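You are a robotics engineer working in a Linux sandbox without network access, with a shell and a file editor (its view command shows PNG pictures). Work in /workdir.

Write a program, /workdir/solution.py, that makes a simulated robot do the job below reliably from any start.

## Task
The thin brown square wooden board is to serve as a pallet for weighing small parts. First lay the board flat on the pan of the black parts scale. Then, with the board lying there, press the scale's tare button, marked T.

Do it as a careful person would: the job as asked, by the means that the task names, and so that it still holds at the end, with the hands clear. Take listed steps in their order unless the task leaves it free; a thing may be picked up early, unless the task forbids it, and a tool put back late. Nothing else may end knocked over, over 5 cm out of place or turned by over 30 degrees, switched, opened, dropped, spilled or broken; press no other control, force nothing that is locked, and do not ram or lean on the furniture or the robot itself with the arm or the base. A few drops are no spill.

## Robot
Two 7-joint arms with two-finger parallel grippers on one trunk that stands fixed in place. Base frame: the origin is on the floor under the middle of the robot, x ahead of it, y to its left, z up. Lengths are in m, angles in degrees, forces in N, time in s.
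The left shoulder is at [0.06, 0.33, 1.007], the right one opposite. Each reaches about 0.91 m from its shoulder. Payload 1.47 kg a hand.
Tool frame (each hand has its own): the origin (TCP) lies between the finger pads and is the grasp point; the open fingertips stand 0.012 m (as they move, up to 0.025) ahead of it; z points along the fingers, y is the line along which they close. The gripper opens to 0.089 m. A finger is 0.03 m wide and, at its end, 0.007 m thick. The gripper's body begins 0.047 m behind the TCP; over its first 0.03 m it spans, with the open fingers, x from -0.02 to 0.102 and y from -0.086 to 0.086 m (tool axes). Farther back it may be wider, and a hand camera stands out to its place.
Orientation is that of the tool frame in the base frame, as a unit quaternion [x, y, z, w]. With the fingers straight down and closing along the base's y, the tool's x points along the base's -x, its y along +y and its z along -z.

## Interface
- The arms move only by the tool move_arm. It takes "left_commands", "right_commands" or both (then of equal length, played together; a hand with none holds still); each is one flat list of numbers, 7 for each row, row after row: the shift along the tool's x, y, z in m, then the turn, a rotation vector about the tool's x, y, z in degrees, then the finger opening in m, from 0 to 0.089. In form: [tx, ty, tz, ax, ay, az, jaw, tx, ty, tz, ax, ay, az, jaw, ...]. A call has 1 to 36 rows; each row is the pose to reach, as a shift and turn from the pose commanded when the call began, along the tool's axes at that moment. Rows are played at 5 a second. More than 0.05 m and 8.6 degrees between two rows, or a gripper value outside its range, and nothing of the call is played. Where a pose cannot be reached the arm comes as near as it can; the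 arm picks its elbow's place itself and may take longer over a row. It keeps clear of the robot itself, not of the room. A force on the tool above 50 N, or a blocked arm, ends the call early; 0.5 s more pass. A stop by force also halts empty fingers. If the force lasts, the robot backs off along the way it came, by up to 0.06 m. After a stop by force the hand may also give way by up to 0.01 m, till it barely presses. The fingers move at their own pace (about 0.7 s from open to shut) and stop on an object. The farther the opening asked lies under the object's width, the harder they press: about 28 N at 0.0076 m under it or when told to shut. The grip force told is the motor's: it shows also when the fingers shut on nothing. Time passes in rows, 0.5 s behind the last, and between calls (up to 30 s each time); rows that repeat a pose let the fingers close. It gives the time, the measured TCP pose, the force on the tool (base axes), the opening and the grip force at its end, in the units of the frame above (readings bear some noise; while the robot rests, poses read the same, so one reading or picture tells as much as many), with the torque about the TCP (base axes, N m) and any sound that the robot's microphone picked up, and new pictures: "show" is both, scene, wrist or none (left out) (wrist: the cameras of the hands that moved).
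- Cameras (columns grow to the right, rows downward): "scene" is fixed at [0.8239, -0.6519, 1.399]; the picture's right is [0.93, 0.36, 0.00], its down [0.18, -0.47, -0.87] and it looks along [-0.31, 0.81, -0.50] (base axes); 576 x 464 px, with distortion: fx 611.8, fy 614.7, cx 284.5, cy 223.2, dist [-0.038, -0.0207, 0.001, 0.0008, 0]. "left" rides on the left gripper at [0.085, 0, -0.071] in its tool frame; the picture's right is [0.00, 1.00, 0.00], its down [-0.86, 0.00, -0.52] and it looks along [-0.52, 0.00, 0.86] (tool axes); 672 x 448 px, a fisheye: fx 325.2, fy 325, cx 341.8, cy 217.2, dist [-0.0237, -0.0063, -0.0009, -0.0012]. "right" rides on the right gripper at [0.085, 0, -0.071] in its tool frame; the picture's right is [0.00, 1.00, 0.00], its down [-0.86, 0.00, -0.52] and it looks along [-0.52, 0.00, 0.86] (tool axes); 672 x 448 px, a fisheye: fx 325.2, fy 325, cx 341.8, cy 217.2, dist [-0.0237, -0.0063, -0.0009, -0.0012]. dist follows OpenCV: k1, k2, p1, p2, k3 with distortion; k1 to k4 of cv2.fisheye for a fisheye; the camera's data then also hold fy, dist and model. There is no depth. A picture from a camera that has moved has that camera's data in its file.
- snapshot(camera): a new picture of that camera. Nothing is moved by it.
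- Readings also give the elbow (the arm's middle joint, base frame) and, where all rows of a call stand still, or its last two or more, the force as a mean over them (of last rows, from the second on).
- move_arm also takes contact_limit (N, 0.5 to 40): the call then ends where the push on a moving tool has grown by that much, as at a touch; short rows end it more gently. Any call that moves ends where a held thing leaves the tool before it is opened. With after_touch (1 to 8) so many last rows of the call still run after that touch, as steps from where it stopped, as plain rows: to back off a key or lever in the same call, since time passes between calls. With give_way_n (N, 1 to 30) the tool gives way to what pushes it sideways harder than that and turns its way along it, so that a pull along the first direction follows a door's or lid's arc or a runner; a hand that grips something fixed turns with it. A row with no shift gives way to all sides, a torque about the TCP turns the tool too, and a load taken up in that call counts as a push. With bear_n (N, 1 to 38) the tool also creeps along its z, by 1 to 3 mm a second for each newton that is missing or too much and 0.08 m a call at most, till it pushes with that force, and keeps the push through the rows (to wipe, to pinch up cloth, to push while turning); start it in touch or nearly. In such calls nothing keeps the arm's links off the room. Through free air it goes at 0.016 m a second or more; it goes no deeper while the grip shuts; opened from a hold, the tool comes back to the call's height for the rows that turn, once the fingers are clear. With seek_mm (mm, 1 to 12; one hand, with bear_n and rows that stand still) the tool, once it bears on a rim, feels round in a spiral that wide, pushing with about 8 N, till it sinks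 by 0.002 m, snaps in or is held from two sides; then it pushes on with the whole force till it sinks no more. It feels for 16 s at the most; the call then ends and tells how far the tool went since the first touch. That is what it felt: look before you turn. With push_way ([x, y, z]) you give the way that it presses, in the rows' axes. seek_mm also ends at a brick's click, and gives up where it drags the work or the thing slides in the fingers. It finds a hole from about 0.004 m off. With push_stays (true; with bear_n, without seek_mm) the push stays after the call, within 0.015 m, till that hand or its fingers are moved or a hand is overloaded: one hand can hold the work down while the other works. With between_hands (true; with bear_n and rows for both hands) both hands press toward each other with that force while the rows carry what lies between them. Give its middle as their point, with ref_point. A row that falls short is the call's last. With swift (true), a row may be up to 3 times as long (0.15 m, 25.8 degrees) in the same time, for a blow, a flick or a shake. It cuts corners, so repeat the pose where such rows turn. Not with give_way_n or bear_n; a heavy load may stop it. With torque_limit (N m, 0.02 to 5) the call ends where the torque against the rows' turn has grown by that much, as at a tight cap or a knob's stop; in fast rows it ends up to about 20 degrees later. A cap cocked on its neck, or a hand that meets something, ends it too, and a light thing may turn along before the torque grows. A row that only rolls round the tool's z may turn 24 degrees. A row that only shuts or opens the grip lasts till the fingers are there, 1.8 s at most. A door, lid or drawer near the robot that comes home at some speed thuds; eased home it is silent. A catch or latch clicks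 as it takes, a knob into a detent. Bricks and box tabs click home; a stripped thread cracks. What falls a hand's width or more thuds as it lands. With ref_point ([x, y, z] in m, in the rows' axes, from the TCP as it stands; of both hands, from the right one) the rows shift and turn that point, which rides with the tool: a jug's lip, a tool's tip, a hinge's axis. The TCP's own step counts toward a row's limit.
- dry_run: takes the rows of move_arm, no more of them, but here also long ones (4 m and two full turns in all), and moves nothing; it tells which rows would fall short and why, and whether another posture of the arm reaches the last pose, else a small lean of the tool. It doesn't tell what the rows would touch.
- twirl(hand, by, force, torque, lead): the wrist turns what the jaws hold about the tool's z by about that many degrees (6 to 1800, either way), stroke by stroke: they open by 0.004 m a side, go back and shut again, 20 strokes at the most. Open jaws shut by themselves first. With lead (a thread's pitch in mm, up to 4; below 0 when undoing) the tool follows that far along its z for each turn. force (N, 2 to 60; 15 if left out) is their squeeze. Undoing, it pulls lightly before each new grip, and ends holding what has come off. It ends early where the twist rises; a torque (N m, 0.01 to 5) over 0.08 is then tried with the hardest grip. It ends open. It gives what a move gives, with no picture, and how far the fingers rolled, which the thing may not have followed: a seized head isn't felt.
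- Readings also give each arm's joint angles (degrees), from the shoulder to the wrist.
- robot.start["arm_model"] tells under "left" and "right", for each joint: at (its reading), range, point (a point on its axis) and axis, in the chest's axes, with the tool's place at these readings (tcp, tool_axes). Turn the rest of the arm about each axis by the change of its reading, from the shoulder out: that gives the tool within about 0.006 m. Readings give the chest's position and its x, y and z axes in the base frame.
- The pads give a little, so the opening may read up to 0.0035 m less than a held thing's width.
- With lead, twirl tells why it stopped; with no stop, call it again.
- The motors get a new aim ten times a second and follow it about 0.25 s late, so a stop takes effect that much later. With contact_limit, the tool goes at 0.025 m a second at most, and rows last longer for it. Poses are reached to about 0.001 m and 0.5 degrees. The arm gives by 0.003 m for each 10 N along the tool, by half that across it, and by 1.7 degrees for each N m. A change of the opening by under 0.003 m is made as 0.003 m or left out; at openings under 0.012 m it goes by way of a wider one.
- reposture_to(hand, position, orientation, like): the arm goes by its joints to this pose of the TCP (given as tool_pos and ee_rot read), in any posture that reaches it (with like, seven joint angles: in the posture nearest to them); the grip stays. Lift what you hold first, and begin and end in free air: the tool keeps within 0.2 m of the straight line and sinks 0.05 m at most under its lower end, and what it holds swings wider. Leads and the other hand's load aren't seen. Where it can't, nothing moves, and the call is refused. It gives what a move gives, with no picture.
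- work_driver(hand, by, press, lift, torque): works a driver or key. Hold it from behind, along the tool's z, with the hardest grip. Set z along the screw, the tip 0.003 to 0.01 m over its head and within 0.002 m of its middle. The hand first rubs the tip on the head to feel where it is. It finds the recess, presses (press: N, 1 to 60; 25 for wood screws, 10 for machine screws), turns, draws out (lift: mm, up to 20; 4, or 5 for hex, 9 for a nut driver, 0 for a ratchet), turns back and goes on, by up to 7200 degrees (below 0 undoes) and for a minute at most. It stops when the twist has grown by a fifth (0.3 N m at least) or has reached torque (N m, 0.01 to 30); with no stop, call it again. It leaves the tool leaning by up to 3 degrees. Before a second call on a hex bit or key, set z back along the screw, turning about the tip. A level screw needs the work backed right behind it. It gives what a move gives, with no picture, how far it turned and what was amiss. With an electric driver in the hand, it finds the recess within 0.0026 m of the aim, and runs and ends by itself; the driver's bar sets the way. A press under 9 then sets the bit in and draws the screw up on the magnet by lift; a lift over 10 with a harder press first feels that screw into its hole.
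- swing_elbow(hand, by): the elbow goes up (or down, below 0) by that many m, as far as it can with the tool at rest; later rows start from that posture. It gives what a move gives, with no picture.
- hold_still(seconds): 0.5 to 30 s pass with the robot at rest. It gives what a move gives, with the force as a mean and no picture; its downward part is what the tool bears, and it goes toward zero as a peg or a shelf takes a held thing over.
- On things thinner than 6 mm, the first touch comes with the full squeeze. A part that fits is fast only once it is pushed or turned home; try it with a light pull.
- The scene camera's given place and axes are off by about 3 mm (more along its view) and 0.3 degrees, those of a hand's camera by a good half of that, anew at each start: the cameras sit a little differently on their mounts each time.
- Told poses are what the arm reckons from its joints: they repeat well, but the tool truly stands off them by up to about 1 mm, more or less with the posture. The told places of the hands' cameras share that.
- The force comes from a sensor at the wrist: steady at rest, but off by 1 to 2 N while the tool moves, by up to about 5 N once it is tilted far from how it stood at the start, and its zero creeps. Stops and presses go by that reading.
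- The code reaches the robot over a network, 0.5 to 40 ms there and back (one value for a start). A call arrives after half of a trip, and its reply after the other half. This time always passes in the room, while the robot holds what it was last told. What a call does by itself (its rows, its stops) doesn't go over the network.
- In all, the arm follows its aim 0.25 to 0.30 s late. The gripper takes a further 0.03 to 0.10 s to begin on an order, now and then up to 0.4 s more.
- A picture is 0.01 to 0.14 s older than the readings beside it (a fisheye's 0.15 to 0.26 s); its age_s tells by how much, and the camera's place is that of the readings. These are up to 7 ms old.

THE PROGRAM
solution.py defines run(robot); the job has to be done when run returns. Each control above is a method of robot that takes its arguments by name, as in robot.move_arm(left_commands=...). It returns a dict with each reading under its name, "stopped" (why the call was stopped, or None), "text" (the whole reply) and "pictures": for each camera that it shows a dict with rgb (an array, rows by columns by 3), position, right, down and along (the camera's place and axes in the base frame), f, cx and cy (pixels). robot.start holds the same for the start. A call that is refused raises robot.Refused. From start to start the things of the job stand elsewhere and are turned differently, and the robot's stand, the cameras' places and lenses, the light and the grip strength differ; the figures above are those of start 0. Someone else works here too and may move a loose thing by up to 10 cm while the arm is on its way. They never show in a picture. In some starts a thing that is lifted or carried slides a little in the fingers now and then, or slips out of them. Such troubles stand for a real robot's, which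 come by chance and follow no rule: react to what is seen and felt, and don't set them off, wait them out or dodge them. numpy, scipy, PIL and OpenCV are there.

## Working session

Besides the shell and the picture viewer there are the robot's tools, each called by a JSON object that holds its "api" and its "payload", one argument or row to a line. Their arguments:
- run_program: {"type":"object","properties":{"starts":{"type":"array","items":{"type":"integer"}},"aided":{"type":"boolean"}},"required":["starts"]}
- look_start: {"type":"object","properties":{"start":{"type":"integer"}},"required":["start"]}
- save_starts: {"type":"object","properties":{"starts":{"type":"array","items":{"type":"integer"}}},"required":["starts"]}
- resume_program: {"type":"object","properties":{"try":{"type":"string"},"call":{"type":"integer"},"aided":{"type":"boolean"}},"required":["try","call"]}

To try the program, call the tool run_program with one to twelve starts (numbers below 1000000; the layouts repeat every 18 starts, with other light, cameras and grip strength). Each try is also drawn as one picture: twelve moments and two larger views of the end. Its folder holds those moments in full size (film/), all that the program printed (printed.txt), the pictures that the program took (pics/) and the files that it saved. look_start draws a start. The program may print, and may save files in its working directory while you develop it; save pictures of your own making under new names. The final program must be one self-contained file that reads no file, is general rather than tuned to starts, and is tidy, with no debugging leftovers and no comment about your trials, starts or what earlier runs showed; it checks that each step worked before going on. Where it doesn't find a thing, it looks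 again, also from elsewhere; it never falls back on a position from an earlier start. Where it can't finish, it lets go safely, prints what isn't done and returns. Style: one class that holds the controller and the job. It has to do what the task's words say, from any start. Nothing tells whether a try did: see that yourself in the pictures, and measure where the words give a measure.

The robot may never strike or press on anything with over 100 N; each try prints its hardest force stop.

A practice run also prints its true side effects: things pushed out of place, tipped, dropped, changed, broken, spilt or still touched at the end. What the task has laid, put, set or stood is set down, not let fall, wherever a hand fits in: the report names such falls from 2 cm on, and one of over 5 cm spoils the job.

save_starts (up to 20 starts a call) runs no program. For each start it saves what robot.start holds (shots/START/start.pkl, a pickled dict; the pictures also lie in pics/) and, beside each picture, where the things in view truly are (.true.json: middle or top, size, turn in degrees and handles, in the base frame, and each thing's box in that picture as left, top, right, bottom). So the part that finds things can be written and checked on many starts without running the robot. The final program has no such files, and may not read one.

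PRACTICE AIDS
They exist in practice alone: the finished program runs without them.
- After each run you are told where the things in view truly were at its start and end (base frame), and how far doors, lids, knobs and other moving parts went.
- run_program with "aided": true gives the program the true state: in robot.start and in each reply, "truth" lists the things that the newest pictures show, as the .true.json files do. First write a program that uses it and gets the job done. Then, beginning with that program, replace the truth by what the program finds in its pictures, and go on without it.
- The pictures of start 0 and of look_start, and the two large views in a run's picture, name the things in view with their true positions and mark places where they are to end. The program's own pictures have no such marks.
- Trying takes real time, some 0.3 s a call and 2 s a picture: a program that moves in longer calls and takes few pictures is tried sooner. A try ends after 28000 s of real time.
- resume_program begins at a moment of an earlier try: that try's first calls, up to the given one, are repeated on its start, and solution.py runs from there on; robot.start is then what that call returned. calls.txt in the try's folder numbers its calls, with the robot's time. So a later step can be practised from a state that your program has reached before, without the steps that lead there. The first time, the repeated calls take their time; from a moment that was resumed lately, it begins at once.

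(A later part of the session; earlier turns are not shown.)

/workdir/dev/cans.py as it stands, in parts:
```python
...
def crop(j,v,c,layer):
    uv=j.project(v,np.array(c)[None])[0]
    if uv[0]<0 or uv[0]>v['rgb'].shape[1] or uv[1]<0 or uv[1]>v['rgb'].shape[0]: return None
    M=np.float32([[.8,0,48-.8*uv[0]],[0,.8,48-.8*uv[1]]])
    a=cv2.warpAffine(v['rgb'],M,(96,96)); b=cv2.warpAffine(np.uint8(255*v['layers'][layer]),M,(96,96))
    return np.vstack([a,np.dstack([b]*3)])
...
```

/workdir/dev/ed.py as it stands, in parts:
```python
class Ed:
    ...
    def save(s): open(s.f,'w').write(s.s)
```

{"api": "run_program", "payload": {
  "starts": [3609,3610,3611,3612,3613,3614,3615,3616,3617]
}}

```text
start 3609: the program ran to its end; ended at 86 s after 34 calls; force stops 0; side effects: none; picture: runs/026_start3609/film.png
truly, at the start (base frame, m): birdhouse roof middle [0.465, 0.021, 0.865], turned -56.0 degrees; parts scale pan top [0.748, 0.08, 0.878], turned -90.0 degrees; parts scale tare button middle [0.644, 0.025, 0.879], slid to -0.0 (shut 0.0, open 0.002); wax tin middle [0.49, -0.26, 0.873], turned -90.0 degrees; enamel can middle [0.55, 0.24, 0.921], turned -90.0 degrees; knobs drawer middle [0.616, -0.15, 0.723], slid to 0.0 (shut 0.0, open 0.408); shop rag middle [0.67, -0.399, 0.861], its own corners [[0.538, -0.365, 0.861], [0.54, -0.367, 0.863], [0.775, -0.32, 0.863], [0.774, -0.318, 0.861]], 52% lying open; parts scale middle [0.73, 0.08, 0.869], turned -90.0 degrees; paint mixer timer middle [0.604, 0.46, 0.91], turned to 0.0 degrees (shut 0.0, open 270.0); paint mixer door middle [0.621, 0.526, 1.121], turned to 0.0 degrees (shut 0.0, open 105.0)
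truly, at the end (base frame, m): birdhouse roof middle [0.748, 0.079, 0.883], turned -90.0 degrees; parts scale pan top [0.748, 0.08, 0.878], turned -90.0 degrees; parts scale tare button middle [0.644, 0.025, 0.879], slid to -0.0 (shut 0.0, open 0.002); enamel can middle [0.55, 0.24, 0.921], turned -90.0 degrees; wax tin middle [0.49, -0.26, 0.873], turned -90.0 degrees; parts scale middle [0.73, 0.08, 0.869], turned -90.0 degrees; paint mixer timer middle [0.604, 0.46, 0.91], turned to 0.0 degrees (shut 0.0, open 270.0); paint mixer door middle [0.621, 0.526, 1.121], turned to 0.0 degrees (shut 0.0, open 105.0); shop rag middle [0.67, -0.399, 0.861], its own corners [[0.538, -0.365, 0.861], [0.54, -0.367, 0.863], [0.775, -0.32, 0.863], [0.774, -0.318, 0.861]], 52% lying open
truly, parts that move: parts scale tare button slides from 0 (shut) to 2 (open) mm: -0 at the start, -0 to 2 on the way, -0 at the end; knobs drawer slides from 0 (shut) to 408 (open) mm: 0 at the start, 0 to 0 on the way, 0 at the end; paint mixer timer turns from 0 (shut) to 270 (open) degrees: 0 at the start, 0 to 0 on the way, 0 at the end; paint mixer door turns from 0 (shut) to 105 (open) degrees: 0 at the start, 0 to 0 on the way, 0 at the end; 22 mm bearing drawer slides from 0 (shut) to 115 (open) mm: 0 at the start, 0 to 0 on the way, 0 at the end; M10 washer drawer slides from 0 (shut) to 115 (open) mm: 0 at the start, 0 to 0 on the way, 0 at the end; 19 mm bearing drawer slides from 0 (shut) to 115 (open) mm: 0 at the start, 0 to 0 on the way, 0 at the end; 26 mm bearing drawer slides from 0 (shut) to 115 (open) mm: 0 at the start, 0 to 0 on the way, 0 at the end
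Done: the board lies on the pan and the scale is tared.

start 3610: the program ran to its end; ended at 106 s after 45 calls; force stops 0; side effects: none; picture: runs/026_start3610/film.png
truly, at the start (base frame, m): birdhouse roof middle [0.567, -0.08, 0.865], turned -58.0 degrees; parts scale pan top [0.848, 0.03, 0.878], turned -90.0 degrees; parts scale tare button middle [0.744, -0.025, 0.879], slid to -0.0 (shut 0.0, open 0.002); wax tin middle [0.59, -0.31, 0.873], turned -90.0 degrees; enamel can middle [0.65, 0.19, 0.921], turned -90.0 degrees; knobs drawer middle [0.716, -0.2, 0.723], slid to 0.0 (shut 0.0, open 0.408)
truly, at the end (base frame, m): birdhouse roof middle [0.848, 0.032, 0.883], turned -91.0 degrees; parts scale pan top [0.848, 0.03, 0.878], turned -90.0 degrees; parts scale tare button middle [0.744, -0.025, 0.879], slid to -0.0 (shut 0.0, open 0.002); enamel can middle [0.65, 0.19, 0.921], turned -90.0 degrees; wax tin middle [0.59, -0.31, 0.873], turned -90.0 degrees; paint mixer timer middle [0.704, 0.41, 0.91], turned to 0.0 degrees (shut 0.0, open 270.0); paint mixer door middle [0.721, 0.476, 1.121], turned to 0.0 degrees (shut 0.0, open 105.0)
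truly, parts that move: parts scale tare button slides from 0 (shut) to 2 (open) mm: -0 at the start, -0 to 2 on the way, -0 at the end; knobs drawer slides from 0 (shut) to 408 (open) mm: 0 at the start, 0 to 0 on the way, 0 at the end; paint mixer door turns from 0 (shut) to 105 (open) degrees: 0 at the start, 0 to 0 on the way, 0 at the end; paint mixer timer turns from 0 (shut) to 270 (open) degrees: 0 at the start, 0 to 0 on the way, 0 at the end; seeds drawer slides from 0 (shut) to 408 (open) mm: -0 at the start, -0 to -0 on the way, -0 at the end; shims drawer slides from 0 (shut) to 408 (open) mm: 0 at the start, 0 to 0 on the way, 0 at the end; 22 mm bearing drawer slides from 0 (shut) to 115 (open) mm: 0 at the start, 0 to 0 on the way, 0 at the end; 19 mm bearing drawer slides from 0 (shut) to 115 (open) mm: 0 at the start, 0 to 0 on the way, 0 at the end
Done: the board lies on the pan and the scale is tared.

start 3611: the program ran to its end; ended at 105 s after 45 calls; force stops 0; side effects: none; picture: runs/026_start3611/film.png
truly, at the start (base frame, m): birdhouse roof middle [0.563, 0.039, 0.865], turned -98.0 degrees; parts scale pan top [0.798, 0.08, 0.878], turned -90.0 degrees; parts scale tare button middle [0.694, 0.025, 0.879], slid to -0.0 (shut 0.0, open 0.002); enamel can middle [0.6, 0.24, 0.921], turned -90.0 degrees; wax tin middle [0.54, -0.26, 0.873], turned -90.0 degrees
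truly, at the end (base frame, m): birdhouse roof middle [0.798, 0.082, 0.883], turned -90.0 degrees; parts scale pan top [0.798, 0.08, 0.878], turned -90.0 degrees; parts scale tare button middle [0.694, 0.025, 0.879], slid to -0.0 (shut 0.0, open 0.002); enamel can middle [0.6, 0.24, 0.921], turned -90.0 degrees; wax tin middle [0.54, -0.26, 0.873], turned -90.0 degrees; parts scale middle [0.78, 0.08, 0.869], turned -90.0 degrees; paint mixer timer middle [0.654, 0.46, 0.91], turned to 0.0 degrees (shut 0.0, open 270.0); paint mixer door middle [0.671, 0.526, 1.121], turned to 0.0 degrees (shut 0.0, open 105.0)
truly, parts that move: parts scale tare button slides from 0 (shut) to 2 (open) mm: -0 at the start, -0 to 2 on the way, -0 at the end; paint mixer door turns from 0 (shut) to 105 (open) degrees: 0 at the start, 0 to 0 on the way, 0 at the end; paint mixer timer turns from 0 (shut) to 270 (open) degrees: 0 at the start, 0 to 0 on the way, 0 at the end; 16 mm bearing drawer slides from 0 (shut) to 115 (open) mm: 0 at the start, 0 to 0 on the way, 0 at the end; 19 mm bearing drawer slides from 0 (shut) to 115 (open) mm: 0 at the start, 0 to 0 on the way, 0 at the end; M6 washer drawer slides from 0 (shut) to 115 (open) mm: 0 at the start, 0 to 0 on the way, 0 at the end; M8 washer drawer slides from 0 (shut) to 115 (open) mm: 0 at the start, 0 to 0 on the way, 0 at the end; 22 mm bearing drawer slides from 0 (shut) to 115 (open) mm: 0 at the start, 0 to 0 on the way, 0 at the end
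Done: the board lies on the pan and the scale is tared.

start 3612: the program ran to its end; ended at 106 s after 45 calls; force stops 0; side effects: none; picture: runs/026_start3612/film.png
truly, at the start (base frame, m): birdhouse roof middle [0.513, 0.008, 0.865], turned 113.0 degrees; parts scale pan top [0.798, 0.03, 0.878], turned -90.0 degrees; parts scale tare button middle [0.694, -0.025, 0.879], slid to -0.0 (shut 0.0, open 0.002); wax tin middle [0.54, -0.31, 0.873], turned -90.0 degrees; enamel can middle [0.6, 0.19, 0.921], turned -90.0 degrees; paint mixer door middle [0.671, 0.476, 1.121], turned to 0.0 degrees (shut 0.0, open 105.0)
truly, at the end (base frame, m): birdhouse roof middle [0.801, 0.031, 0.883], turned 91.0 degrees; parts scale pan top [0.798, 0.03, 0.878], turned -90.0 degrees; parts scale tare button middle [0.694, -0.025, 0.879], slid to -0.0 (shut 0.0, open 0.002); enamel can middle [0.6, 0.19, 0.921], turned -90.0 degrees; wax tin middle [0.54, -0.31, 0.873], turned -90.0 degrees; paint mixer door middle [0.671, 0.476, 1.121], turned to 0.0 degrees (shut 0.0, open 105.0); paint mixer timer middle [0.654, 0.41, 0.91], turned to 0.0 degrees (shut 0.0, open 270.0); parts scale middle [0.78, 0.03, 0.869], turned -90.0 degrees
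truly, parts that move: parts scale tare button slides from 0 (shut) to 2 (open) mm: -0 at the start, -0 to 2 on the way, -0 at the end; paint mixer door turns from 0 (shut) to 105 (open) degrees: 0 at the start, 0 to 0 on the way, 0 at the end; paint mixer timer turns from 0 (shut) to 270 (open) degrees: 0 at the start, 0 to 0 on the way, 0 at the end; 22 mm bearing drawer slides from 0 (shut) to 115 (open) mm: 0 at the start, 0 to 0 on the way, 0 at the end; 19 mm bearing drawer slides from 0 (shut) to 115 (open) mm: 0 at the start, 0 to 0 on the way, 0 at the end; 26 mm bearing drawer slides from 0 (shut) to 115 (open) mm: 0 at the start, 0 to 0 on the way, 0 at the end; M10 washer drawer slides from 0 (shut) to 115 (open) mm: 0 at the start, 0 to 0 on the way, 0 at the end; M12 washer drawer slides from 0 (shut) to 115 (open) mm: 0 at the start, 0 to 0 on the way, 0 at the end
Done: the board lies on the pan and the scale is tared.

start 3613: the program ran to its end; ended at 107 s after 45 calls; force stops 0; side effects: none; picture: runs/026_start3613/film.png
truly, at the start (base frame, m): birdhouse roof middle [0.524, 0.067, 0.865], turned 164.0 degrees; parts scale pan top [0.798, 0.08, 0.878], turned -90.0 degrees; parts scale tare button middle [0.694, 0.025, 0.879], slid to -0.0 (shut 0.0, open 0.002); wax tin middle [0.54, -0.26, 0.873], turned -90.0 degrees; enamel can middle [0.6, 0.24, 0.921], turned -90.0 degrees; knobs drawer middle [0.666, -0.15, 0.723], slid to 0.0 (shut 0.0, open 0.408); shop rag middle [0.72, -0.399, 0.861], its own corners [[0.588, -0.365, 0.861], [0.59, -0.367, 0.863], [0.825, -0.32, 0.863], [0.824, -0.318, 0.861]], 52% lying open
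truly, at the end (base frame, m): birdhouse roof middle [0.798, 0.084, 0.883], turned 180.0 degrees; parts scale pan top [0.798, 0.08, 0.878], turned -90.0 degrees; parts scale tare button middle [0.694, 0.025, 0.879], slid to -0.0 (shut 0.0, open 0.002); enamel can middle [0.6, 0.24, 0.921], turned -90.0 degrees; wax tin middle [0.54, -0.26, 0.873], turned -90.0 degrees; parts scale middle [0.78, 0.08, 0.869], turned -90.0 degrees; paint mixer timer middle [0.654, 0.46, 0.91], turned to 0.0 degrees (shut 0.0, open 270.0); paint mixer door middle [0.671, 0.526, 1.121], turned to 0.0 degrees (shut 0.0, open 105.0); shop rag middle [0.72, -0.399, 0.861], its own corners [[0.588, -0.365, 0.861], [0.59, -0.367, 0.863], [0.825, -0.32, 0.863], [0.824, -0.318, 0.861]], 52% lying open
truly, parts that move: parts scale tare button slides from 0 (shut) to 2 (open) mm: -0 at the start, -0 to 2 on the way, -0 at the end; knobs drawer slides from 0 (shut) to 408 (open) mm: 0 at the start, 0 to 0 on the way, 0 at the end; paint mixer door turns from 0 (shut) to 105 (open) degrees: 0 at the start, 0 to 0 on the way, 0 at the end; paint mixer timer turns from 0 (shut) to 270 (open) degrees: 0 at the start, 0 to 0 on the way, 0 at the end; 19 mm bearing drawer slides from 0 (shut) to 115 (open) mm: 0 at the start, 0 to 0 on the way, 0 at the end; 16 mm bearing drawer slides from 0 (shut) to 115 (open) mm: 0 at the start, 0 to 0 on the way, 0 at the end; M8 washer drawer slides from 0 (shut) to 115 (open) mm: 0 at the start, 0 to 0 on the way, 0 at the end; M6 washer drawer slides from 0 (shut) to 115 (open) mm: 0 at the start, 0 to 0 on the way, 0 at the end
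Done: the board lies on the pan and the scale is tared.

start 3614: the program ran to its end; ended at 84 s after 34 calls; force stops 0; side effects: none; picture: runs/026_start3614/film.png
truly, at the start (base frame, m): birdhouse roof middle [0.5, 0.061, 0.865], turned 8.0 degrees; parts scale pan top [0.748, 0.13, 0.878], turned -90.0 degrees; parts scale tare button middle [0.644, 0.075, 0.879], slid to -0.0 (shut 0.0, open 0.002); wax tin middle [0.49, -0.21, 0.873], turned -90.0 degrees; enamel can middle [0.55, 0.29, 0.921], turned -90.0 degrees; knobs drawer middle [0.616, -0.1, 0.723], slid to 0.0 (shut 0.0, open 0.408); shop rag middle [0.67, -0.349, 0.861], its own corners [[0.538, -0.315, 0.861], [0.54, -0.317, 0.863], [0.775, -0.27, 0.863], [0.774, -0.268, 0.861]], 52% lying open
truly, at the end (base frame, m): birdhouse roof middle [0.75, 0.134, 0.883], turned 2.0 degrees; parts scale pan top [0.748, 0.13, 0.878], turned -90.0 degrees; parts scale tare button middle [0.644, 0.075, 0.879], slid to -0.0 (shut 0.0, open 0.002); wax tin middle [0.49, -0.21, 0.873], turned -90.0 degrees; enamel can middle [0.55, 0.29, 0.921], turned -90.0 degrees; parts scale middle [0.73, 0.13, 0.869], turned -90.0 degrees; shop rag middle [0.67, -0.349, 0.861], its own corners [[0.538, -0.315, 0.861], [0.54, -0.317, 0.863], [0.775, -0.27, 0.863], [0.774, -0.268, 0.861]], 52% lying open
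truly, parts that move: parts scale tare button slides from 0 (shut) to 2 (open) mm: -0 at the start, -0 to 2 on the way, -0 at the end; knobs drawer slides from 0 (shut) to 408 (open) mm: 0 at the start, 0 to 0 on the way, 0 at the end; paint mixer timer turns from 0 (shut) to 270 (open) degrees: 0 at the start, 0 to 0 on the way, 0 at the end; paint mixer door turns from 0 (shut) to 105 (open) degrees: 0 at the start, 0 to 0 on the way, 0 at the end; 16 mm bearing drawer slides from 0 (shut) to 115 (open) mm: 0 at the start, 0 to 0 on the way, 0 at the end; 19 mm bearing drawer slides from 0 (shut) to 115 (open) mm: 0 at the start, 0 to 0 on the way, 0 at the end; M8 washer drawer slides from 0 (shut) to 115 (open) mm: 0 at the start, 0 to 0 on the way, 0 at the end; M6 washer drawer slides from 0 (shut) to 115 (open) mm: 0 at the start, 0 to 0 on the way, 0 at the end
Done: the board lies on the pan and the scale is tared.

start 3615: the program ran to its end; ended at 86 s after 34 calls; force stops 0; side effects: none; picture: runs/026_start3615/film.png
truly, at the start (base frame, m): birdhouse roof middle [0.524, 0.052, 0.865], turned 40.0 degrees; parts scale pan top [0.798, 0.13, 0.878], turned -90.0 degrees; parts scale tare button middle [0.694, 0.075, 0.879], slid to -0.0 (shut 0.0, open 0.002); wax tin middle [0.54, -0.21, 0.873], turned -90.0 degrees; enamel can middle [0.6, 0.29, 0.921], turned -90.0 degrees; paint mixer timer middle [0.654, 0.51, 0.91], turned to 0.0 degrees (shut 0.0, open 270.0); paint mixer door middle [0.671, 0.576, 1.121], turned to 0.0 degrees (shut 0.0, open 105.0); knobs drawer middle [0.666, -0.1, 0.723], slid to 0.0 (shut 0.0, open 0.408)
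truly, at the end (base frame, m): birdhouse roof middle [0.799, 0.132, 0.883], turned 1.0 degrees; parts scale pan top [0.798, 0.13, 0.878], turned -90.0 degrees; parts scale tare button middle [0.694, 0.075, 0.879], slid to -0.0 (shut 0.0, open 0.002); wax tin middle [0.54, -0.21, 0.873], turned -90.0 degrees; enamel can middle [0.6, 0.29, 0.921], turned -90.0 degrees; parts scale middle [0.78, 0.13, 0.869], turned -90.0 degrees; shop rag middle [0.72, -0.349, 0.861], its own corners [[0.588, -0.315, 0.861], [0.59, -0.317, 0.863], [0.825, -0.27, 0.863], [0.824, -0.268, 0.861]], 52% lying open
truly, parts that move: parts scale tare button slides from 0 (shut) to 2 (open) mm: -0 at the start, -0 to 2 on the way, -0 at the end; paint mixer timer turns from 0 (shut) to 270 (open) degrees: 0 at the start, 0 to 0 on the way, 0 at the end; paint mixer door turns from 0 (shut) to 105 (open) degrees: 0 at the start, 0 to 0 on the way, 0 at the end; knobs drawer slides from 0 (shut) to 408 (open) mm: 0 at the start, 0 to 0 on the way, 0 at the end; 22 mm bearing drawer slides from 0 (shut) to 115 (open) mm: 0 at the start, 0 to 0 on the way, 0 at the end; 19 mm bearing drawer slides from 0 (shut) to 115 (open) mm: 0 at the start, 0 to 0 on the way, 0 at the end; 26 mm bearing drawer slides from 0 (shut) to 115 (open) mm: 0 at the start, 0 to 0 on the way, 0 at the end; M10 washer drawer slides from 0 (shut) to 115 (open) mm: 0 at the start, 0 to 0 on the way, 0 at the end
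Done: the board lies on the pan and the scale is tared.

start 3616: the program ran to its end; ended at 84 s after 34 calls; force stops 0; side effects: none; picture: runs/026_start3616/film.png
truly, at the start (base frame, m): birdhouse roof middle [0.491, -0.062, 0.865], turned 142.0 degrees; parts scale pan top [0.748, 0.08, 0.878], turned -90.0 degrees; parts scale tare button middle [0.644, 0.025, 0.879], slid to -0.0 (shut 0.0, open 0.002); enamel can middle [0.55, 0.24, 0.921], turned -90.0 degrees; wax tin middle [0.49, -0.26, 0.873], turned -90.0 degrees; parts scale middle [0.73, 0.08, 0.869], turned -90.0 degrees; paint mixer timer middle [0.604, 0.46, 0.91], turned to 0.0 degrees (shut 0.0, open 270.0); paint mixer door middle [0.621, 0.526, 1.121], turned to 0.0 degrees (shut 0.0, open 105.0)
truly, at the end (base frame, m): birdhouse roof middle [0.746, 0.082, 0.883], turned -180.0 degrees; parts scale pan top [0.748, 0.08, 0.878], turned -90.0 degrees; parts scale tare button middle [0.644, 0.025, 0.879], slid to -0.0 (shut 0.0, open 0.002); enamel can middle [0.55, 0.24, 0.921], turned -90.0 degrees; wax tin middle [0.49, -0.26, 0.873], turned -90.0 degrees; parts scale middle [0.73, 0.08, 0.869], turned -90.0 degrees; paint mixer timer middle [0.604, 0.46, 0.91], turned to 0.0 degrees (shut 0.0, open 270.0); paint mixer door middle [0.621, 0.526, 1.121], turned to 0.0 degrees (shut 0.0, open 105.0); shop rag middle [0.67, -0.399, 0.861], its own corners [[0.538, -0.365, 0.861], [0.54, -0.367, 0.863], [0.775, -0.32, 0.863], [0.774, -0.318, 0.861]], 52% lying open
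truly, parts that move: parts scale tare button slides from 0 (shut) to 2 (open) mm: -0 at the start, -0 to 2 on the way, -0 at the end; paint mixer timer turns from 0 (shut) to 270 (open) degrees: 0 at the start, 0 to 0 on the way, 0 at the end; paint mixer door turns from 0 (shut) to 105 (open) degrees: 0 at the start, 0 to 0 on the way, 0 at the end; 16 mm bearing drawer slides from 0 (shut) to 115 (open) mm: 0 at the start, 0 to 0 on the way, 0 at the end; M6 washer drawer slides from 0 (shut) to 115 (open) mm: 0 at the start, 0 to 0 on the way, 0 at the end; 19 mm bearing drawer slides from 0 (shut) to 115 (open) mm: 0 at the start, 0 to 0 on the way, 0 at the end; M8 washer drawer slides from 0 (shut) to 115 (open) mm: 0 at the start, 0 to 0 on the way, 0 at the end; 22 mm bearing drawer slides from 0 (shut) to 115 (open) mm: 0 at the start, 0 to 0 on the way, 0 at the end
Done: the board lies on the pan and the scale is tared.

start 3617: the program ran to its end; ended at 84 s after 34 calls; force stops 0; side effects: none; picture: runs/026_start3617/film.png
truly, at the start (base frame, m): birdhouse roof middle [0.487, 0.022, 0.865], turned -72.0 degrees; parts scale pan top [0.748, 0.08, 0.878], turned -90.0 degrees; parts scale tare button middle [0.644, 0.025, 0.879], slid to -0.0 (shut 0.0, open 0.002); wax tin middle [0.49, -0.26, 0.873], turned -90.0 degrees; enamel can middle [0.55, 0.24, 0.921], turned -90.0 degrees; paint mixer door middle [0.621, 0.526, 1.121], turned to 0.0 degrees (shut 0.0, open 105.0); paint mixer timer middle [0.604, 0.46, 0.91], turned to 0.0 degrees (shut 0.0, open 270.0)
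truly, at the end (base frame, m): birdhouse roof middle [0.749, 0.082, 0.883], turned -89.0 degrees; parts scale pan top [0.748, 0.08, 0.878], turned -90.0 degrees; parts scale tare button middle [0.644, 0.025, 0.879], slid to -0.0 (shut 0.0, open 0.002); enamel can middle [0.55, 0.24, 0.921], turned -90.0 degrees; wax tin middle [0.49, -0.26, 0.873], turned -90.0 degrees; parts scale middle [0.73, 0.08, 0.869], turned -90.0 degrees; paint mixer timer middle [0.604, 0.46, 0.91], turned to 0.0 degrees (shut 0.0, open 270.0); paint mixer door middle [0.621, 0.526, 1.121], turned to 0.0 degrees (shut 0.0, open 105.0); shop rag middle [0.67, -0.399, 0.861], its own corners [[0.538, -0.365, 0.861], [0.54, -0.367, 0.863], [0.775, -0.32, 0.863], [0.774, -0.318, 0.861]], 52% lying open
truly, parts that move: parts scale tare button slides from 0 (shut) to 2 (open) mm: -0 at the start, -0 to 2 on the way, -0 at the end; paint mixer door turns from 0 (shut) to 105 (open) degrees: 0 at the start, 0 to 0 on the way, 0 at the end; paint mixer timer turns from 0 (shut) to 270 (open) degrees: 0 at the start, 0 to 0 on the way, 0 at the end; 16 mm bearing drawer slides from 0 (shut) to 115 (open) mm: 0 at the start, 0 to 0 on the way, 0 at the end; 19 mm bearing drawer slides from 0 (shut) to 115 (open) mm: 0 at the start, 0 to 0 on the way, 0 at the end; M8 washer drawer slides from 0 (shut) to 115 (open) mm: 0 at the start, 0 to 0 on the way, 0 at the end; M6 washer drawer slides from 0 (shut) to 115 (open) mm: 0 at the start, 0 to 0 on the way, 0 at the end; 22 mm bearing drawer slides from 0 (shut) to 115 (open) mm: 0 at the start, 0 to 0 on the way, 0 at the end
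Done: the board lies on the pan and the scale is tared.
```

{"api": "run_program", "payload": {
  "starts": [90000,90001,90002,90003,90004,90005,90006,90007,90008]
}}

```text
start 90000: the program ran to its end; ended at 107 s after 45 calls; force stops 0; side effects: none; picture: runs/027_start90000/film.png
truly, at the start (base frame, m): birdhouse roof middle [0.51, -0.088, 0.865], turned -149.0 degrees; parts scale pan top [0.798, 0.08, 0.878], turned -90.0 degrees; parts scale tare button middle [0.694, 0.025, 0.879], slid to -0.0 (shut 0.0, open 0.002); wax tin middle [0.54, -0.26, 0.873], turned -90.0 degrees; enamel can middle [0.6, 0.24, 0.921], turned -90.0 degrees
truly, at the end (base frame, m): birdhouse roof middle [0.797, 0.081, 0.883], turned -180.0 degrees; parts scale pan top [0.798, 0.08, 0.878], turned -90.0 degrees; parts scale tare button middle [0.694, 0.025, 0.879], slid to -0.0 (shut 0.0, open 0.002); enamel can middle [0.6, 0.24, 0.921], turned -90.0 degrees; wax tin middle [0.54, -0.26, 0.873], turned -90.0 degrees; parts scale middle [0.78, 0.08, 0.869], turned -90.0 degrees; paint mixer timer middle [0.654, 0.46, 0.91], turned to 0.0 degrees (shut 0.0, open 270.0); paint mixer door middle [0.671, 0.526, 1.121], turned to 0.0 degrees (shut 0.0, open 105.0)
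truly, parts that move: parts scale tare button slides from 0 (shut) to 2 (open) mm: -0 at the start, -0 to 2 on the way, -0 at the end; paint mixer door turns from 0 (shut) to 105 (open) degrees: 0 at the start, 0 to 0 on the way, 0 at the end; paint mixer timer turns from 0 (shut) to 270 (open) degrees: 0 at the start, 0 to 0 on the way, 0 at the end; 16 mm bearing drawer slides from 0 (shut) to 115 (open) mm: 0 at the start, 0 to 0 on the way, 0 at the end; 22 mm bearing drawer slides from 0 (shut) to 115 (open) mm: 0 at the start, 0 to 0 on the way, 0 at the end; 19 mm bearing drawer slides from 0 (shut) to 115 (open) mm: 0 at the start, 0 to 0 on the way, 0 at the end; M6 washer drawer slides from 0 (shut) to 115 (open) mm: 0 at the start, 0 to 0 on the way, 0 at the end; M10 washer drawer slides from 0 (shut) to 115 (open) mm: 0 at the start, 0 to 0 on the way, 0 at the end
Done: the board lies on the pan and the scale is tared.

start 90001: the program ran to its end; ended at 108 s after 45 calls; force stops 0; side effects: none; picture: runs/027_start90001/film.png
truly, at the start (base frame, m): birdhouse roof middle [0.483, 0.074, 0.865], turned -92.0 degrees; parts scale pan top [0.748, 0.08, 0.878], turned -90.0 degrees; parts scale tare button middle [0.644, 0.025, 0.879], slid to -0.0 (shut 0.0, open 0.002); enamel can middle [0.55, 0.24, 0.921], turned -90.0 degrees; wax tin middle [0.49, -0.26, 0.873], turned -90.0 degrees; paint mixer door middle [0.621, 0.526, 1.121], turned to 0.0 degrees (shut 0.0, open 105.0); paint mixer timer middle [0.604, 0.46, 0.91], turned to 0.0 degrees (shut 0.0, open 270.0)
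truly, at the end (base frame, m): birdhouse roof middle [0.749, 0.078, 0.883], turned -89.0 degrees; parts scale pan top [0.748, 0.08, 0.878], turned -90.0 degrees; parts scale tare button middle [0.644, 0.025, 0.879], slid to -0.0 (shut 0.0, open 0.002); enamel can middle [0.55, 0.24, 0.921], turned -90.0 degrees; wax tin middle [0.49, -0.26, 0.873], turned -90.0 degrees; parts scale middle [0.73, 0.08, 0.869], turned -90.0 degrees; paint mixer timer middle [0.604, 0.46, 0.91], turned to 0.0 degrees (shut 0.0, open 270.0); paint mixer door middle [0.621, 0.526, 1.121], turned to 0.0 degrees (shut 0.0, open 105.0); shop rag middle [0.67, -0.399, 0.861], its own corners [[0.539, -0.365, 0.861], [0.54, -0.367, 0.863], [0.775, -0.32, 0.863], [0.775, -0.318, 0.861]], 52% lying open
truly, parts that move: parts scale tare button slides from 0 (shut) to 2 (open) mm: -0 at the start, -0 to 2 on the way, -0 at the end; paint mixer door turns from 0 (shut) to 105 (open) degrees: 0 at the start, 0 to 0 on the way, 0 at the end; paint mixer timer turns from 0 (shut) to 270 (open) degrees: 0 at the start, 0 to 0 on the way, 0 at the end; 16 mm bearing drawer slides from 0 (shut) to 115 (open) mm: 0 at the start, 0 to 0 on the way, 0 at the end; 19 mm bearing drawer slides from 0 (shut) to 115 (open) mm: 0 at the start, 0 to 0 on the way, 0 at the end; M8 washer drawer slides from 0 (shut) to 115 (open) mm: 0 at the start, 0 to 0 on the way, 0 at the end; M6 washer drawer slides from 0 (shut) to 115 (open) mm: 0 at the start, 0 to 0 on the way, 0 at the end; 22 mm bearing drawer slides from 0 (shut) to 115 (open) mm: 0 at the start, 0 to 0 on the way, 0 at the end
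Done: the board lies on the pan and the scale is tared.

start 90002: the program ran to its end; ended at 110 s after 45 calls; force stops 0; side effects: none; picture: runs/027_start90002/film.png
truly, at the start (base frame, m): birdhouse roof middle [0.519, 0.078, 0.865], turned 115.0 degrees; parts scale pan top [0.798, 0.08, 0.878], turned -90.0 degrees; parts scale tare button middle [0.694, 0.025, 0.879], slid to -0.0 (shut 0.0, open 0.002); wax tin middle [0.54, -0.26, 0.873], turned -90.0 degrees; enamel can middle [0.6, 0.24, 0.921], turned -90.0 degrees
truly, at the end (base frame, m): birdhouse roof middle [0.799, 0.082, 0.883], turned 92.0 degrees; parts scale pan top [0.798, 0.08, 0.878], turned -90.0 degrees; parts scale tare button middle [0.694, 0.025, 0.879], slid to -0.0 (shut 0.0, open 0.002); enamel can middle [0.6, 0.24, 0.921], turned -90.0 degrees; wax tin middle [0.54, -0.26, 0.873], turned -90.0 degrees; parts scale middle [0.78, 0.08, 0.869], turned -90.0 degrees; paint mixer timer middle [0.654, 0.46, 0.91], turned to 0.0 degrees (shut 0.0, open 270.0); paint mixer door middle [0.671, 0.526, 1.121], turned to 0.0 degrees (shut 0.0, open 105.0)
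truly, parts that move: parts scale tare button slides from 0 (shut) to 2 (open) mm: -0 at the start, -0 to 2 on the way, -0 at the end; paint mixer door turns from 0 (shut) to 105 (open) degrees: 0 at the start, 0 to 0 on the way, 0 at the end; paint mixer timer turns from 0 (shut) to 270 (open) degrees: 0 at the start, 0 to 0 on the way, 0 at the end; 22 mm bearing drawer slides from 0 (shut) to 115 (open) mm: 0 at the start, 0 to 0 on the way, 0 at the end; 19 mm bearing drawer slides from 0 (shut) to 115 (open) mm: 0 at the start, 0 to 0 on the way, 0 at the end; 16 mm bearing drawer slides from 0 (shut) to 115 (open) mm: 0 at the start, 0 to 0 on the way, 0 at the end; M8 washer drawer slides from 0 (shut) to 115 (open) mm: 0 at the start, 0 to 0 on the way, 0 at the end; M6 washer drawer slides from 0 (shut) to 115 (open) mm: 0 at the start, 0 to 0 on the way, 0 at the end
Done: the board lies on the pan and the scale is tared.

start 90003: the program ran to its end; ended at 108 s after 45 calls; force stops 0; side effects: none; picture: runs/027_start90003/film.png
truly, at the start (base frame, m): birdhouse roof middle [0.707, -0.166, 0.865], turned -2.0 degrees; parts scale pan top [0.798, 0.08, 0.878], turned -90.0 degrees; parts scale tare button middle [0.694, 0.025, 0.879], slid to -0.0 (shut 0.0, open 0.002); enamel can middle [0.6, 0.24, 0.921], turned -90.0 degrees; wax tin middle [0.54, -0.26, 0.873], turned -90.0 degrees; parts scale middle [0.78, 0.08, 0.869], turned -90.0 degrees; paint mixer timer middle [0.654, 0.46, 0.91], turned to 0.0 degrees (shut 0.0, open 270.0); paint mixer door middle [0.671, 0.526, 1.121], turned to 0.0 degrees (shut 0.0, open 105.0)
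truly, at the end (base frame, m): birdhouse roof middle [0.794, 0.081, 0.883], turned 0.0 degrees; parts scale pan top [0.798, 0.08, 0.878], turned -90.0 degrees; parts scale tare button middle [0.694, 0.025, 0.879], slid to -0.0 (shut 0.0, open 0.002); enamel can middle [0.6, 0.24, 0.921], turned -90.0 degrees; wax tin middle [0.54, -0.26, 0.873], turned -90.0 degrees; parts scale middle [0.78, 0.08, 0.869], turned -90.0 degrees; paint mixer timer middle [0.654, 0.46, 0.91], turned to 0.0 degrees (shut 0.0, open 270.0); paint mixer door middle [0.671, 0.526, 1.121], turned to 0.0 degrees (shut 0.0, open 105.0); shop rag middle [0.72, -0.399, 0.861], its own corners [[0.588, -0.365, 0.861], [0.59, -0.367, 0.863], [0.825, -0.32, 0.863], [0.824, -0.318, 0.861]], 52% lying open
truly, parts that move: parts scale tare button slides from 0 (shut) to 2 (open) mm: -0 at the start, -0 to 2 on the way, -0 at the end; paint mixer timer turns from 0 (shut) to 270 (open) degrees: 0 at the start, 0 to 0 on the way, 0 at the end; paint mixer door turns from 0 (shut) to 105 (open) degrees: 0 at the start, 0 to 0 on the way, 0 at the end; 26 mm bearing drawer slides from 0 (shut) to 115 (open) mm: 0 at the start, 0 to 0 on the way, 0 at the end; 22 mm bearing drawer slides from 0 (shut) to 115 (open) mm: 0 at the start, 0 to 0 on the way, 0 at the end; 28 mm bearing drawer slides from 0 (shut) to 115 (open) mm: 0 at the start, 0 to 0 on the way, 0 at the end; M12 washer drawer slides from 0 (shut) to 115 (open) mm: 0 at the start, 0 to 0 on the way, 0 at the end; 19 mm bearing drawer slides from 0 (shut) to 115 (open) mm: 0 at the start, 0 to 0 on the way, 0 at the end
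Done: the board lies on the pan and the scale is tared.

start 90004: the program ran to its end; ended at 88 s after 34 calls; force stops 0; side effects: none; picture: runs/027_start90004/film.png
truly, at the start (base frame, m): birdhouse roof middle [0.542, 0.035, 0.865], turned 1.0 degrees; parts scale pan top [0.848, 0.08, 0.878], turned -90.0 degrees; parts scale tare button middle [0.744, 0.025, 0.879], slid to -0.0 (shut 0.0, open 0.002); enamel can middle [0.65, 0.24, 0.921], turned -90.0 degrees; wax tin middle [0.59, -0.26, 0.873], turned -90.0 degrees; paint mixer timer middle [0.704, 0.46, 0.91], turned to 0.0 degrees (shut 0.0, open 270.0); paint mixer door middle [0.721, 0.526, 1.121], turned to 0.0 degrees (shut 0.0, open 105.0)
truly, at the end (base frame, m): birdhouse roof middle [0.848, 0.081, 0.883], turned 1.0 degrees; parts scale pan top [0.848, 0.08, 0.878], turned -90.0 degrees; parts scale tare button middle [0.744, 0.025, 0.879], slid to -0.0 (shut 0.0, open 0.002); enamel can middle [0.65, 0.24, 0.921], turned -90.0 degrees; wax tin middle [0.59, -0.26, 0.873], turned -90.0 degrees
truly, parts that move: parts scale tare button slides from 0 (shut) to 2 (open) mm: -0 at the start, -0 to 2 on the way, -0 at the end; paint mixer timer turns from 0 (shut) to 270 (open) degrees: 0 at the start, 0 to 0 on the way, 0 at the end; paint mixer door turns from 0 (shut) to 105 (open) degrees: 0 at the start, 0 to 0 on the way, 0 at the end; knobs drawer slides from 0 (shut) to 408 (open) mm: 0 at the start, 0 to 0 on the way, 0 at the end; 16 mm bearing drawer slides from 0 (shut) to 115 (open) mm: 0 at the start, 0 to 0 on the way, 0 at the end; 22 mm bearing drawer slides from 0 (shut) to 115 (open) mm: 0 at the start, 0 to 0 on the way, 0 at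 the end; 19 mm bearing drawer slides from 0 (shut) to 115 (open) mm: 0 at the start, 0 to 0 on the way, 0 at the end; 26 mm bearing drawer slides from 0 (shut) to 115 (open) mm: 0 at the start, 0 to 0 on the way, 0 at the end
Done: the board lies on the pan and the scale is tared.

start 90005: the program ran to its end; ended at 110 s after 45 calls; force stops 0; side effects: none; picture: runs/027_start90005/film.png
truly, at the start (base frame, m): birdhouse roof middle [0.727, -0.155, 0.865], turned -3.0 degrees; parts scale pan top [0.798, 0.13, 0.878], turned -90.0 degrees; parts scale tare button middle [0.694, 0.075, 0.879], slid to -0.0 (shut 0.0, open 0.002); wax tin middle [0.54, -0.21, 0.873], turned -90.0 degrees; enamel can middle [0.6, 0.29, 0.921], turned -90.0 degrees
truly, at the end (base frame, m): birdhouse roof middle [0.797, 0.131, 0.883], turned 1.0 degrees; parts scale pan top [0.798, 0.13, 0.878], turned -90.0 degrees; parts scale tare button middle [0.694, 0.075, 0.879], slid to -0.0 (shut 0.0, open 0.002); wax tin middle [0.54, -0.21, 0.873], turned -90.0 degrees; enamel can middle [0.6, 0.29, 0.921], turned -90.0 degrees; parts scale middle [0.78, 0.13, 0.869], turned -90.0 degrees; shop rag middle [0.72, -0.349, 0.861], its own corners [[0.588, -0.315, 0.861], [0.59, -0.317, 0.863], [0.825, -0.27, 0.863], [0.824, -0.268, 0.861]], 52% lying open
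truly, parts that move: parts scale tare button slides from 0 (shut) to 2 (open) mm: -0 at the start, -0 to 2 on the way, -0 at the end; paint mixer timer turns from 0 (shut) to 270 (open) degrees: 0 at the start, 0 to 0 on the way, 0 at the end; paint mixer door turns from 0 (shut) to 105 (open) degrees: 0 at the start, 0 to 0 on the way, 0 at the end; 26 mm bearing drawer slides from 0 (shut) to 115 (open) mm: 0 at the start, 0 to 0 on the way, 0 at the end; 28 mm bearing drawer slides from 0 (shut) to 115 (open) mm: 0 at the start, 0 to 0 on the way, 0 at the end; 22 mm bearing drawer slides from 0 (shut) to 115 (open) mm: 0 at the start, 0 to 0 on the way, 0 at the end; M12 washer drawer slides from 0 (shut) to 115 (open) mm: 0 at the start, 0 to 0 on the way, 0 at the end; M14 washer drawer slides from 0 (shut) to 115 (open) mm: 0 at the start, 0 to 0 on the way, 0 at the end
Done: the board lies on the pan and the scale is tared.

start 90006: the program ran to its end; ended at 88 s after 34 calls; force stops 0; side effects: none; picture: runs/027_start90006/film.png
truly, at the start (base frame, m): birdhouse roof middle [0.694, -0.154, 0.865], turned 109.0 degrees; parts scale pan top [0.798, 0.08, 0.878], turned -90.0 degrees; parts scale tare button middle [0.694, 0.025, 0.879], slid to -0.0 (shut 0.0, open 0.002); wax pad middle [0.54, -0.7, 0.874]; enamel can middle [0.6, 0.24, 0.921], turned -90.0 degrees; bag of screws middle [0.6, -0.9, 0.867], turned -80.0 degrees
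truly, at the end (base frame, m): birdhouse roof middle [0.799, 0.084, 0.883], turned 90.0 degrees; parts scale pan top [0.798, 0.08, 0.878], turned -90.0 degrees; parts scale tare button middle [0.694, 0.025, 0.879], slid to -0.0 (shut 0.0, open 0.002); enamel can middle [0.6, 0.24, 0.921], turned -90.0 degrees; wax tin middle [0.54, -0.26, 0.873], turned -90.0 degrees; parts scale middle [0.78, 0.08, 0.869], turned -90.0 degrees; paint mixer timer middle [0.654, 0.46, 0.91], turned to 0.0 degrees (shut 0.0, open 270.0); paint mixer door middle [0.671, 0.526, 1.121], turned to 0.0 degrees (shut 0.0, open 105.0)
truly, parts that move: parts scale tare button slides from 0 (shut) to 2 (open) mm: -0 at the start, -0 to 2 on the way, -0 at the end; paint mixer door turns from 0 (shut) to 105 (open) degrees: 0 at the start, 0 to 0 on the way, 0 at the end; paint mixer timer turns from 0 (shut) to 270 (open) degrees: 0 at the start, 0 to 0 on the way, 0 at the end; 26 mm bearing drawer slides from 0 (shut) to 115 (open) mm: 0 at the start, 0 to 0 on the way, 0 at the end; 28 mm bearing drawer slides from 0 (shut) to 115 (open) mm: 0 at the start, 0 to 0 on the way, 0 at the end; 22 mm bearing drawer slides from 0 (shut) to 115 (open) mm: 0 at the start, 0 to 0 on the way, 0 at the end; 32 mm bearing drawer slides from 0 (shut) to 115 (open) mm: 0 at the start, 0 to 0 on the way, 0 at the end; M12 washer drawer slides from 0 (shut) to 115 (open) mm: 0 at the start, 0 to 0 on the way, 0 at the end
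Done: the board lies on the pan and the scale is tared.

start 90007: the program ran to its end; ended at 109 s after 45 calls; force stops 0; side effects: none; picture: runs/027_start90007/film.png
truly, at the start (base frame, m): birdhouse roof middle [0.594, 0.025, 0.865], turned 22.0 degrees; parts scale pan top [0.848, 0.08, 0.878], turned -90.0 degrees; parts scale tare button middle [0.744, 0.025, 0.879], slid to -0.0 (shut 0.0, open 0.002); enamel can middle [0.65, 0.24, 0.921], turned -90.0 degrees; wax tin middle [0.59, -0.26, 0.873], turned -90.0 degrees; paint mixer timer middle [0.704, 0.46, 0.91], turned to 0.0 degrees (shut 0.0, open 270.0); paint mixer door middle [0.721, 0.526, 1.121], turned to 0.0 degrees (shut 0.0, open 105.0)
truly, at the end (base frame, m): birdhouse roof middle [0.846, 0.074, 0.883], turned 0.0 degrees; parts scale pan top [0.848, 0.08, 0.878], turned -90.0 degrees; parts scale tare button middle [0.744, 0.025, 0.879], slid to -0.0 (shut 0.0, open 0.002); enamel can middle [0.65, 0.24, 0.921], turned -90.0 degrees; wax tin middle [0.59, -0.26, 0.873], turned -90.0 degrees
truly, parts that move: parts scale tare button slides from 0 (shut) to 2 (open) mm: -0 at the start, -0 to 2 on the way, -0 at the end; paint mixer timer turns from 0 (shut) to 270 (open) degrees: 0 at the start, 0 to 0 on the way, 0 at the end; paint mixer door turns from 0 (shut) to 105 (open) degrees: 0 at the start, 0 to 0 on the way, 0 at the end; knobs drawer slides from 0 (shut) to 408 (open) mm: 0 at the start, 0 to 0 on the way, 0 at the end; shims drawer slides from 0 (shut) to 408 (open) mm: 0 at the start, 0 to 0 on the way, 0 at the end; bits drawer slides from 0 (shut) to 408 (open) mm: 0 at the start, 0 to 0 on the way, 0 at the end; 16 mm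 bearing drawer slides from 0 (shut) to 115 (open) mm: 0 at the start, 0 to 0 on the way, 0 at the end; 22 mm bearing drawer slides from 0 (shut) to 115 (open) mm: 0 at the start, 0 to 0 on the way, 0 at the end
Done: the board lies on the pan and the scale is tared.

start 90008: the program ran to its end; ended at 109 s after 45 calls; force stops 0; side effects: none; picture: runs/027_start90008/film.png
truly, at the start (base frame, m): birdhouse roof middle [0.638, -0.203, 0.865], turned 4.0 degrees; parts scale pan top [0.748, 0.08, 0.878], turned -90.0 degrees; parts scale tare button middle [0.644, 0.025, 0.879], slid to -0.0 (shut 0.0, open 0.002); wax pad middle [0.49, -0.7, 0.874]; enamel can middle [0.55, 0.24, 0.921], turned -90.0 degrees; bag of screws middle [0.55, -0.9, 0.867], turned -80.0 degrees; chain bath tin middle [0.72, -0.61, 0.89], turned -90.0 degrees; paint mixer door middle [0.621, 0.526, 1.121], turned to 0.0 degrees (shut 0.0, open 105.0); paint mixer timer middle [0.604, 0.46, 0.91], turned to 0.0 degrees (shut 0.0, open 270.0)
truly, at the end (base frame, m): birdhouse roof middle [0.748, 0.082, 0.883], turned 0.0 degrees; parts scale pan top [0.748, 0.08, 0.878], turned -90.0 degrees; parts scale tare button middle [0.644, 0.025, 0.879], slid to -0.0 (shut 0.0, open 0.002); enamel can middle [0.55, 0.24, 0.921], turned -90.0 degrees; wax tin middle [0.49, -0.26, 0.873], turned -90.0 degrees; parts scale middle [0.73, 0.08, 0.869], turned -90.0 degrees; paint mixer timer middle [0.604, 0.46, 0.91], turned to 0.0 degrees (shut 0.0, open 270.0); paint mixer door middle [0.621, 0.526, 1.121], turned to 0.0 degrees (shut 0.0, open 105.0); shop rag middle [0.67, -0.399, 0.861], its own corners [[0.538, -0.365, 0.861], [0.54, -0.367, 0.863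], [0.775, -0.32, 0.863], [0.774, -0.318, 0.861]], 52% lying open
truly, parts that move: parts scale tare button slides from 0 (shut) to 2 (open) mm: -0 at the start, -0 to 2 on the way, -0 at the end; paint mixer door turns from 0 (shut) to 105 (open) degrees: 0 at the start, 0 to 0 on the way, 0 at the end; paint mixer timer turns from 0 (shut) to 270 (open) degrees: 0 at the start, 0 to 0 on the way, 0 at the end; 26 mm bearing drawer slides from 0 (shut) to 115 (open) mm: 0 at the start, 0 to 0 on the way, 0 at the end; 22 mm bearing drawer slides from 0 (shut) to 115 (open) mm: 0 at the start, 0 to 0 on the way, 0 at the end; 28 mm bearing drawer slides from 0 (shut) to 115 (open) mm: 0 at the start, 0 to 0 on the way, 0 at the end; M12 washer drawer slides from 0 (shut) to 115 (open) mm: 0 at the start, 0 to 0 on the way, 0 at the end; M10 washer drawer slides from 0 (shut) to 115 (open) mm: 0 at the start, 0 to 0 on the way, 0 at the end
Done: the board lies on the pan and the scale is tared.
```

```bash
cd /workdir; ls runs/027_start90007/film runs/027_start90007/pics | head -60 | tr '\n' ' '; python - <<'E'
import glob,os
from PIL import Image,ImageDraw
ds=sorted(glob.glob('runs/026_*')+glob.glob('runs/027_*'))
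W,H=280,200
M=Image.new('RGB',(W*6,H*3))
for i,d in enumerate(ds):
    p=sorted(glob.glob(d+'/pics/*.png'))[-1]
    im=Image.open(p).convert('RGB').crop((90,20,510,320)).resize((W,H),Image.LANCZOS)
    ImageDraw.Draw(im).text((3,3),d.split('start')[1]+' '+os.path.basename(p),fill='yellow')
    M.paste(im,(i%6*W,i//6*H))
M.save('dev/final_displays.png')
E
```

```text
runs/027_start90007/film: 00_0s.png 01_8s.png 02_15s.png 03_28s.png 04_38s.png 05_48s.png 06_53s.png 07_67s.png 08_79s.png 09_94s.png 10_99s.png 11_109s.png  runs/027_start90007/pics: 000_left.json 000_left.png 000_right.json 000_right.png 000_scene.json 000_scene.png 003_left.json 003_left.png 003_right.json 003_right.png 003_scene.json 003_scene.png 009_left.json 009_left.png 009_right.json 009_right.png 009_scene.json 009_scene.png 012_left.json 012_left.png 012_right.json 012_right.png 012_scene.json 012_scene.png 015_left.json 015_left.png 015_right.json 015_right.png 015_scene.json 015_scene.png 017_left.json 017_left.png 017_right.json 017_right.png 017_scene.json 017_scene.png 022_left.json 022_left.png 022_right.json 022_right.png 022_scene.json 022_scene.png 025_left.json 025_left.png 025_right.json 
```

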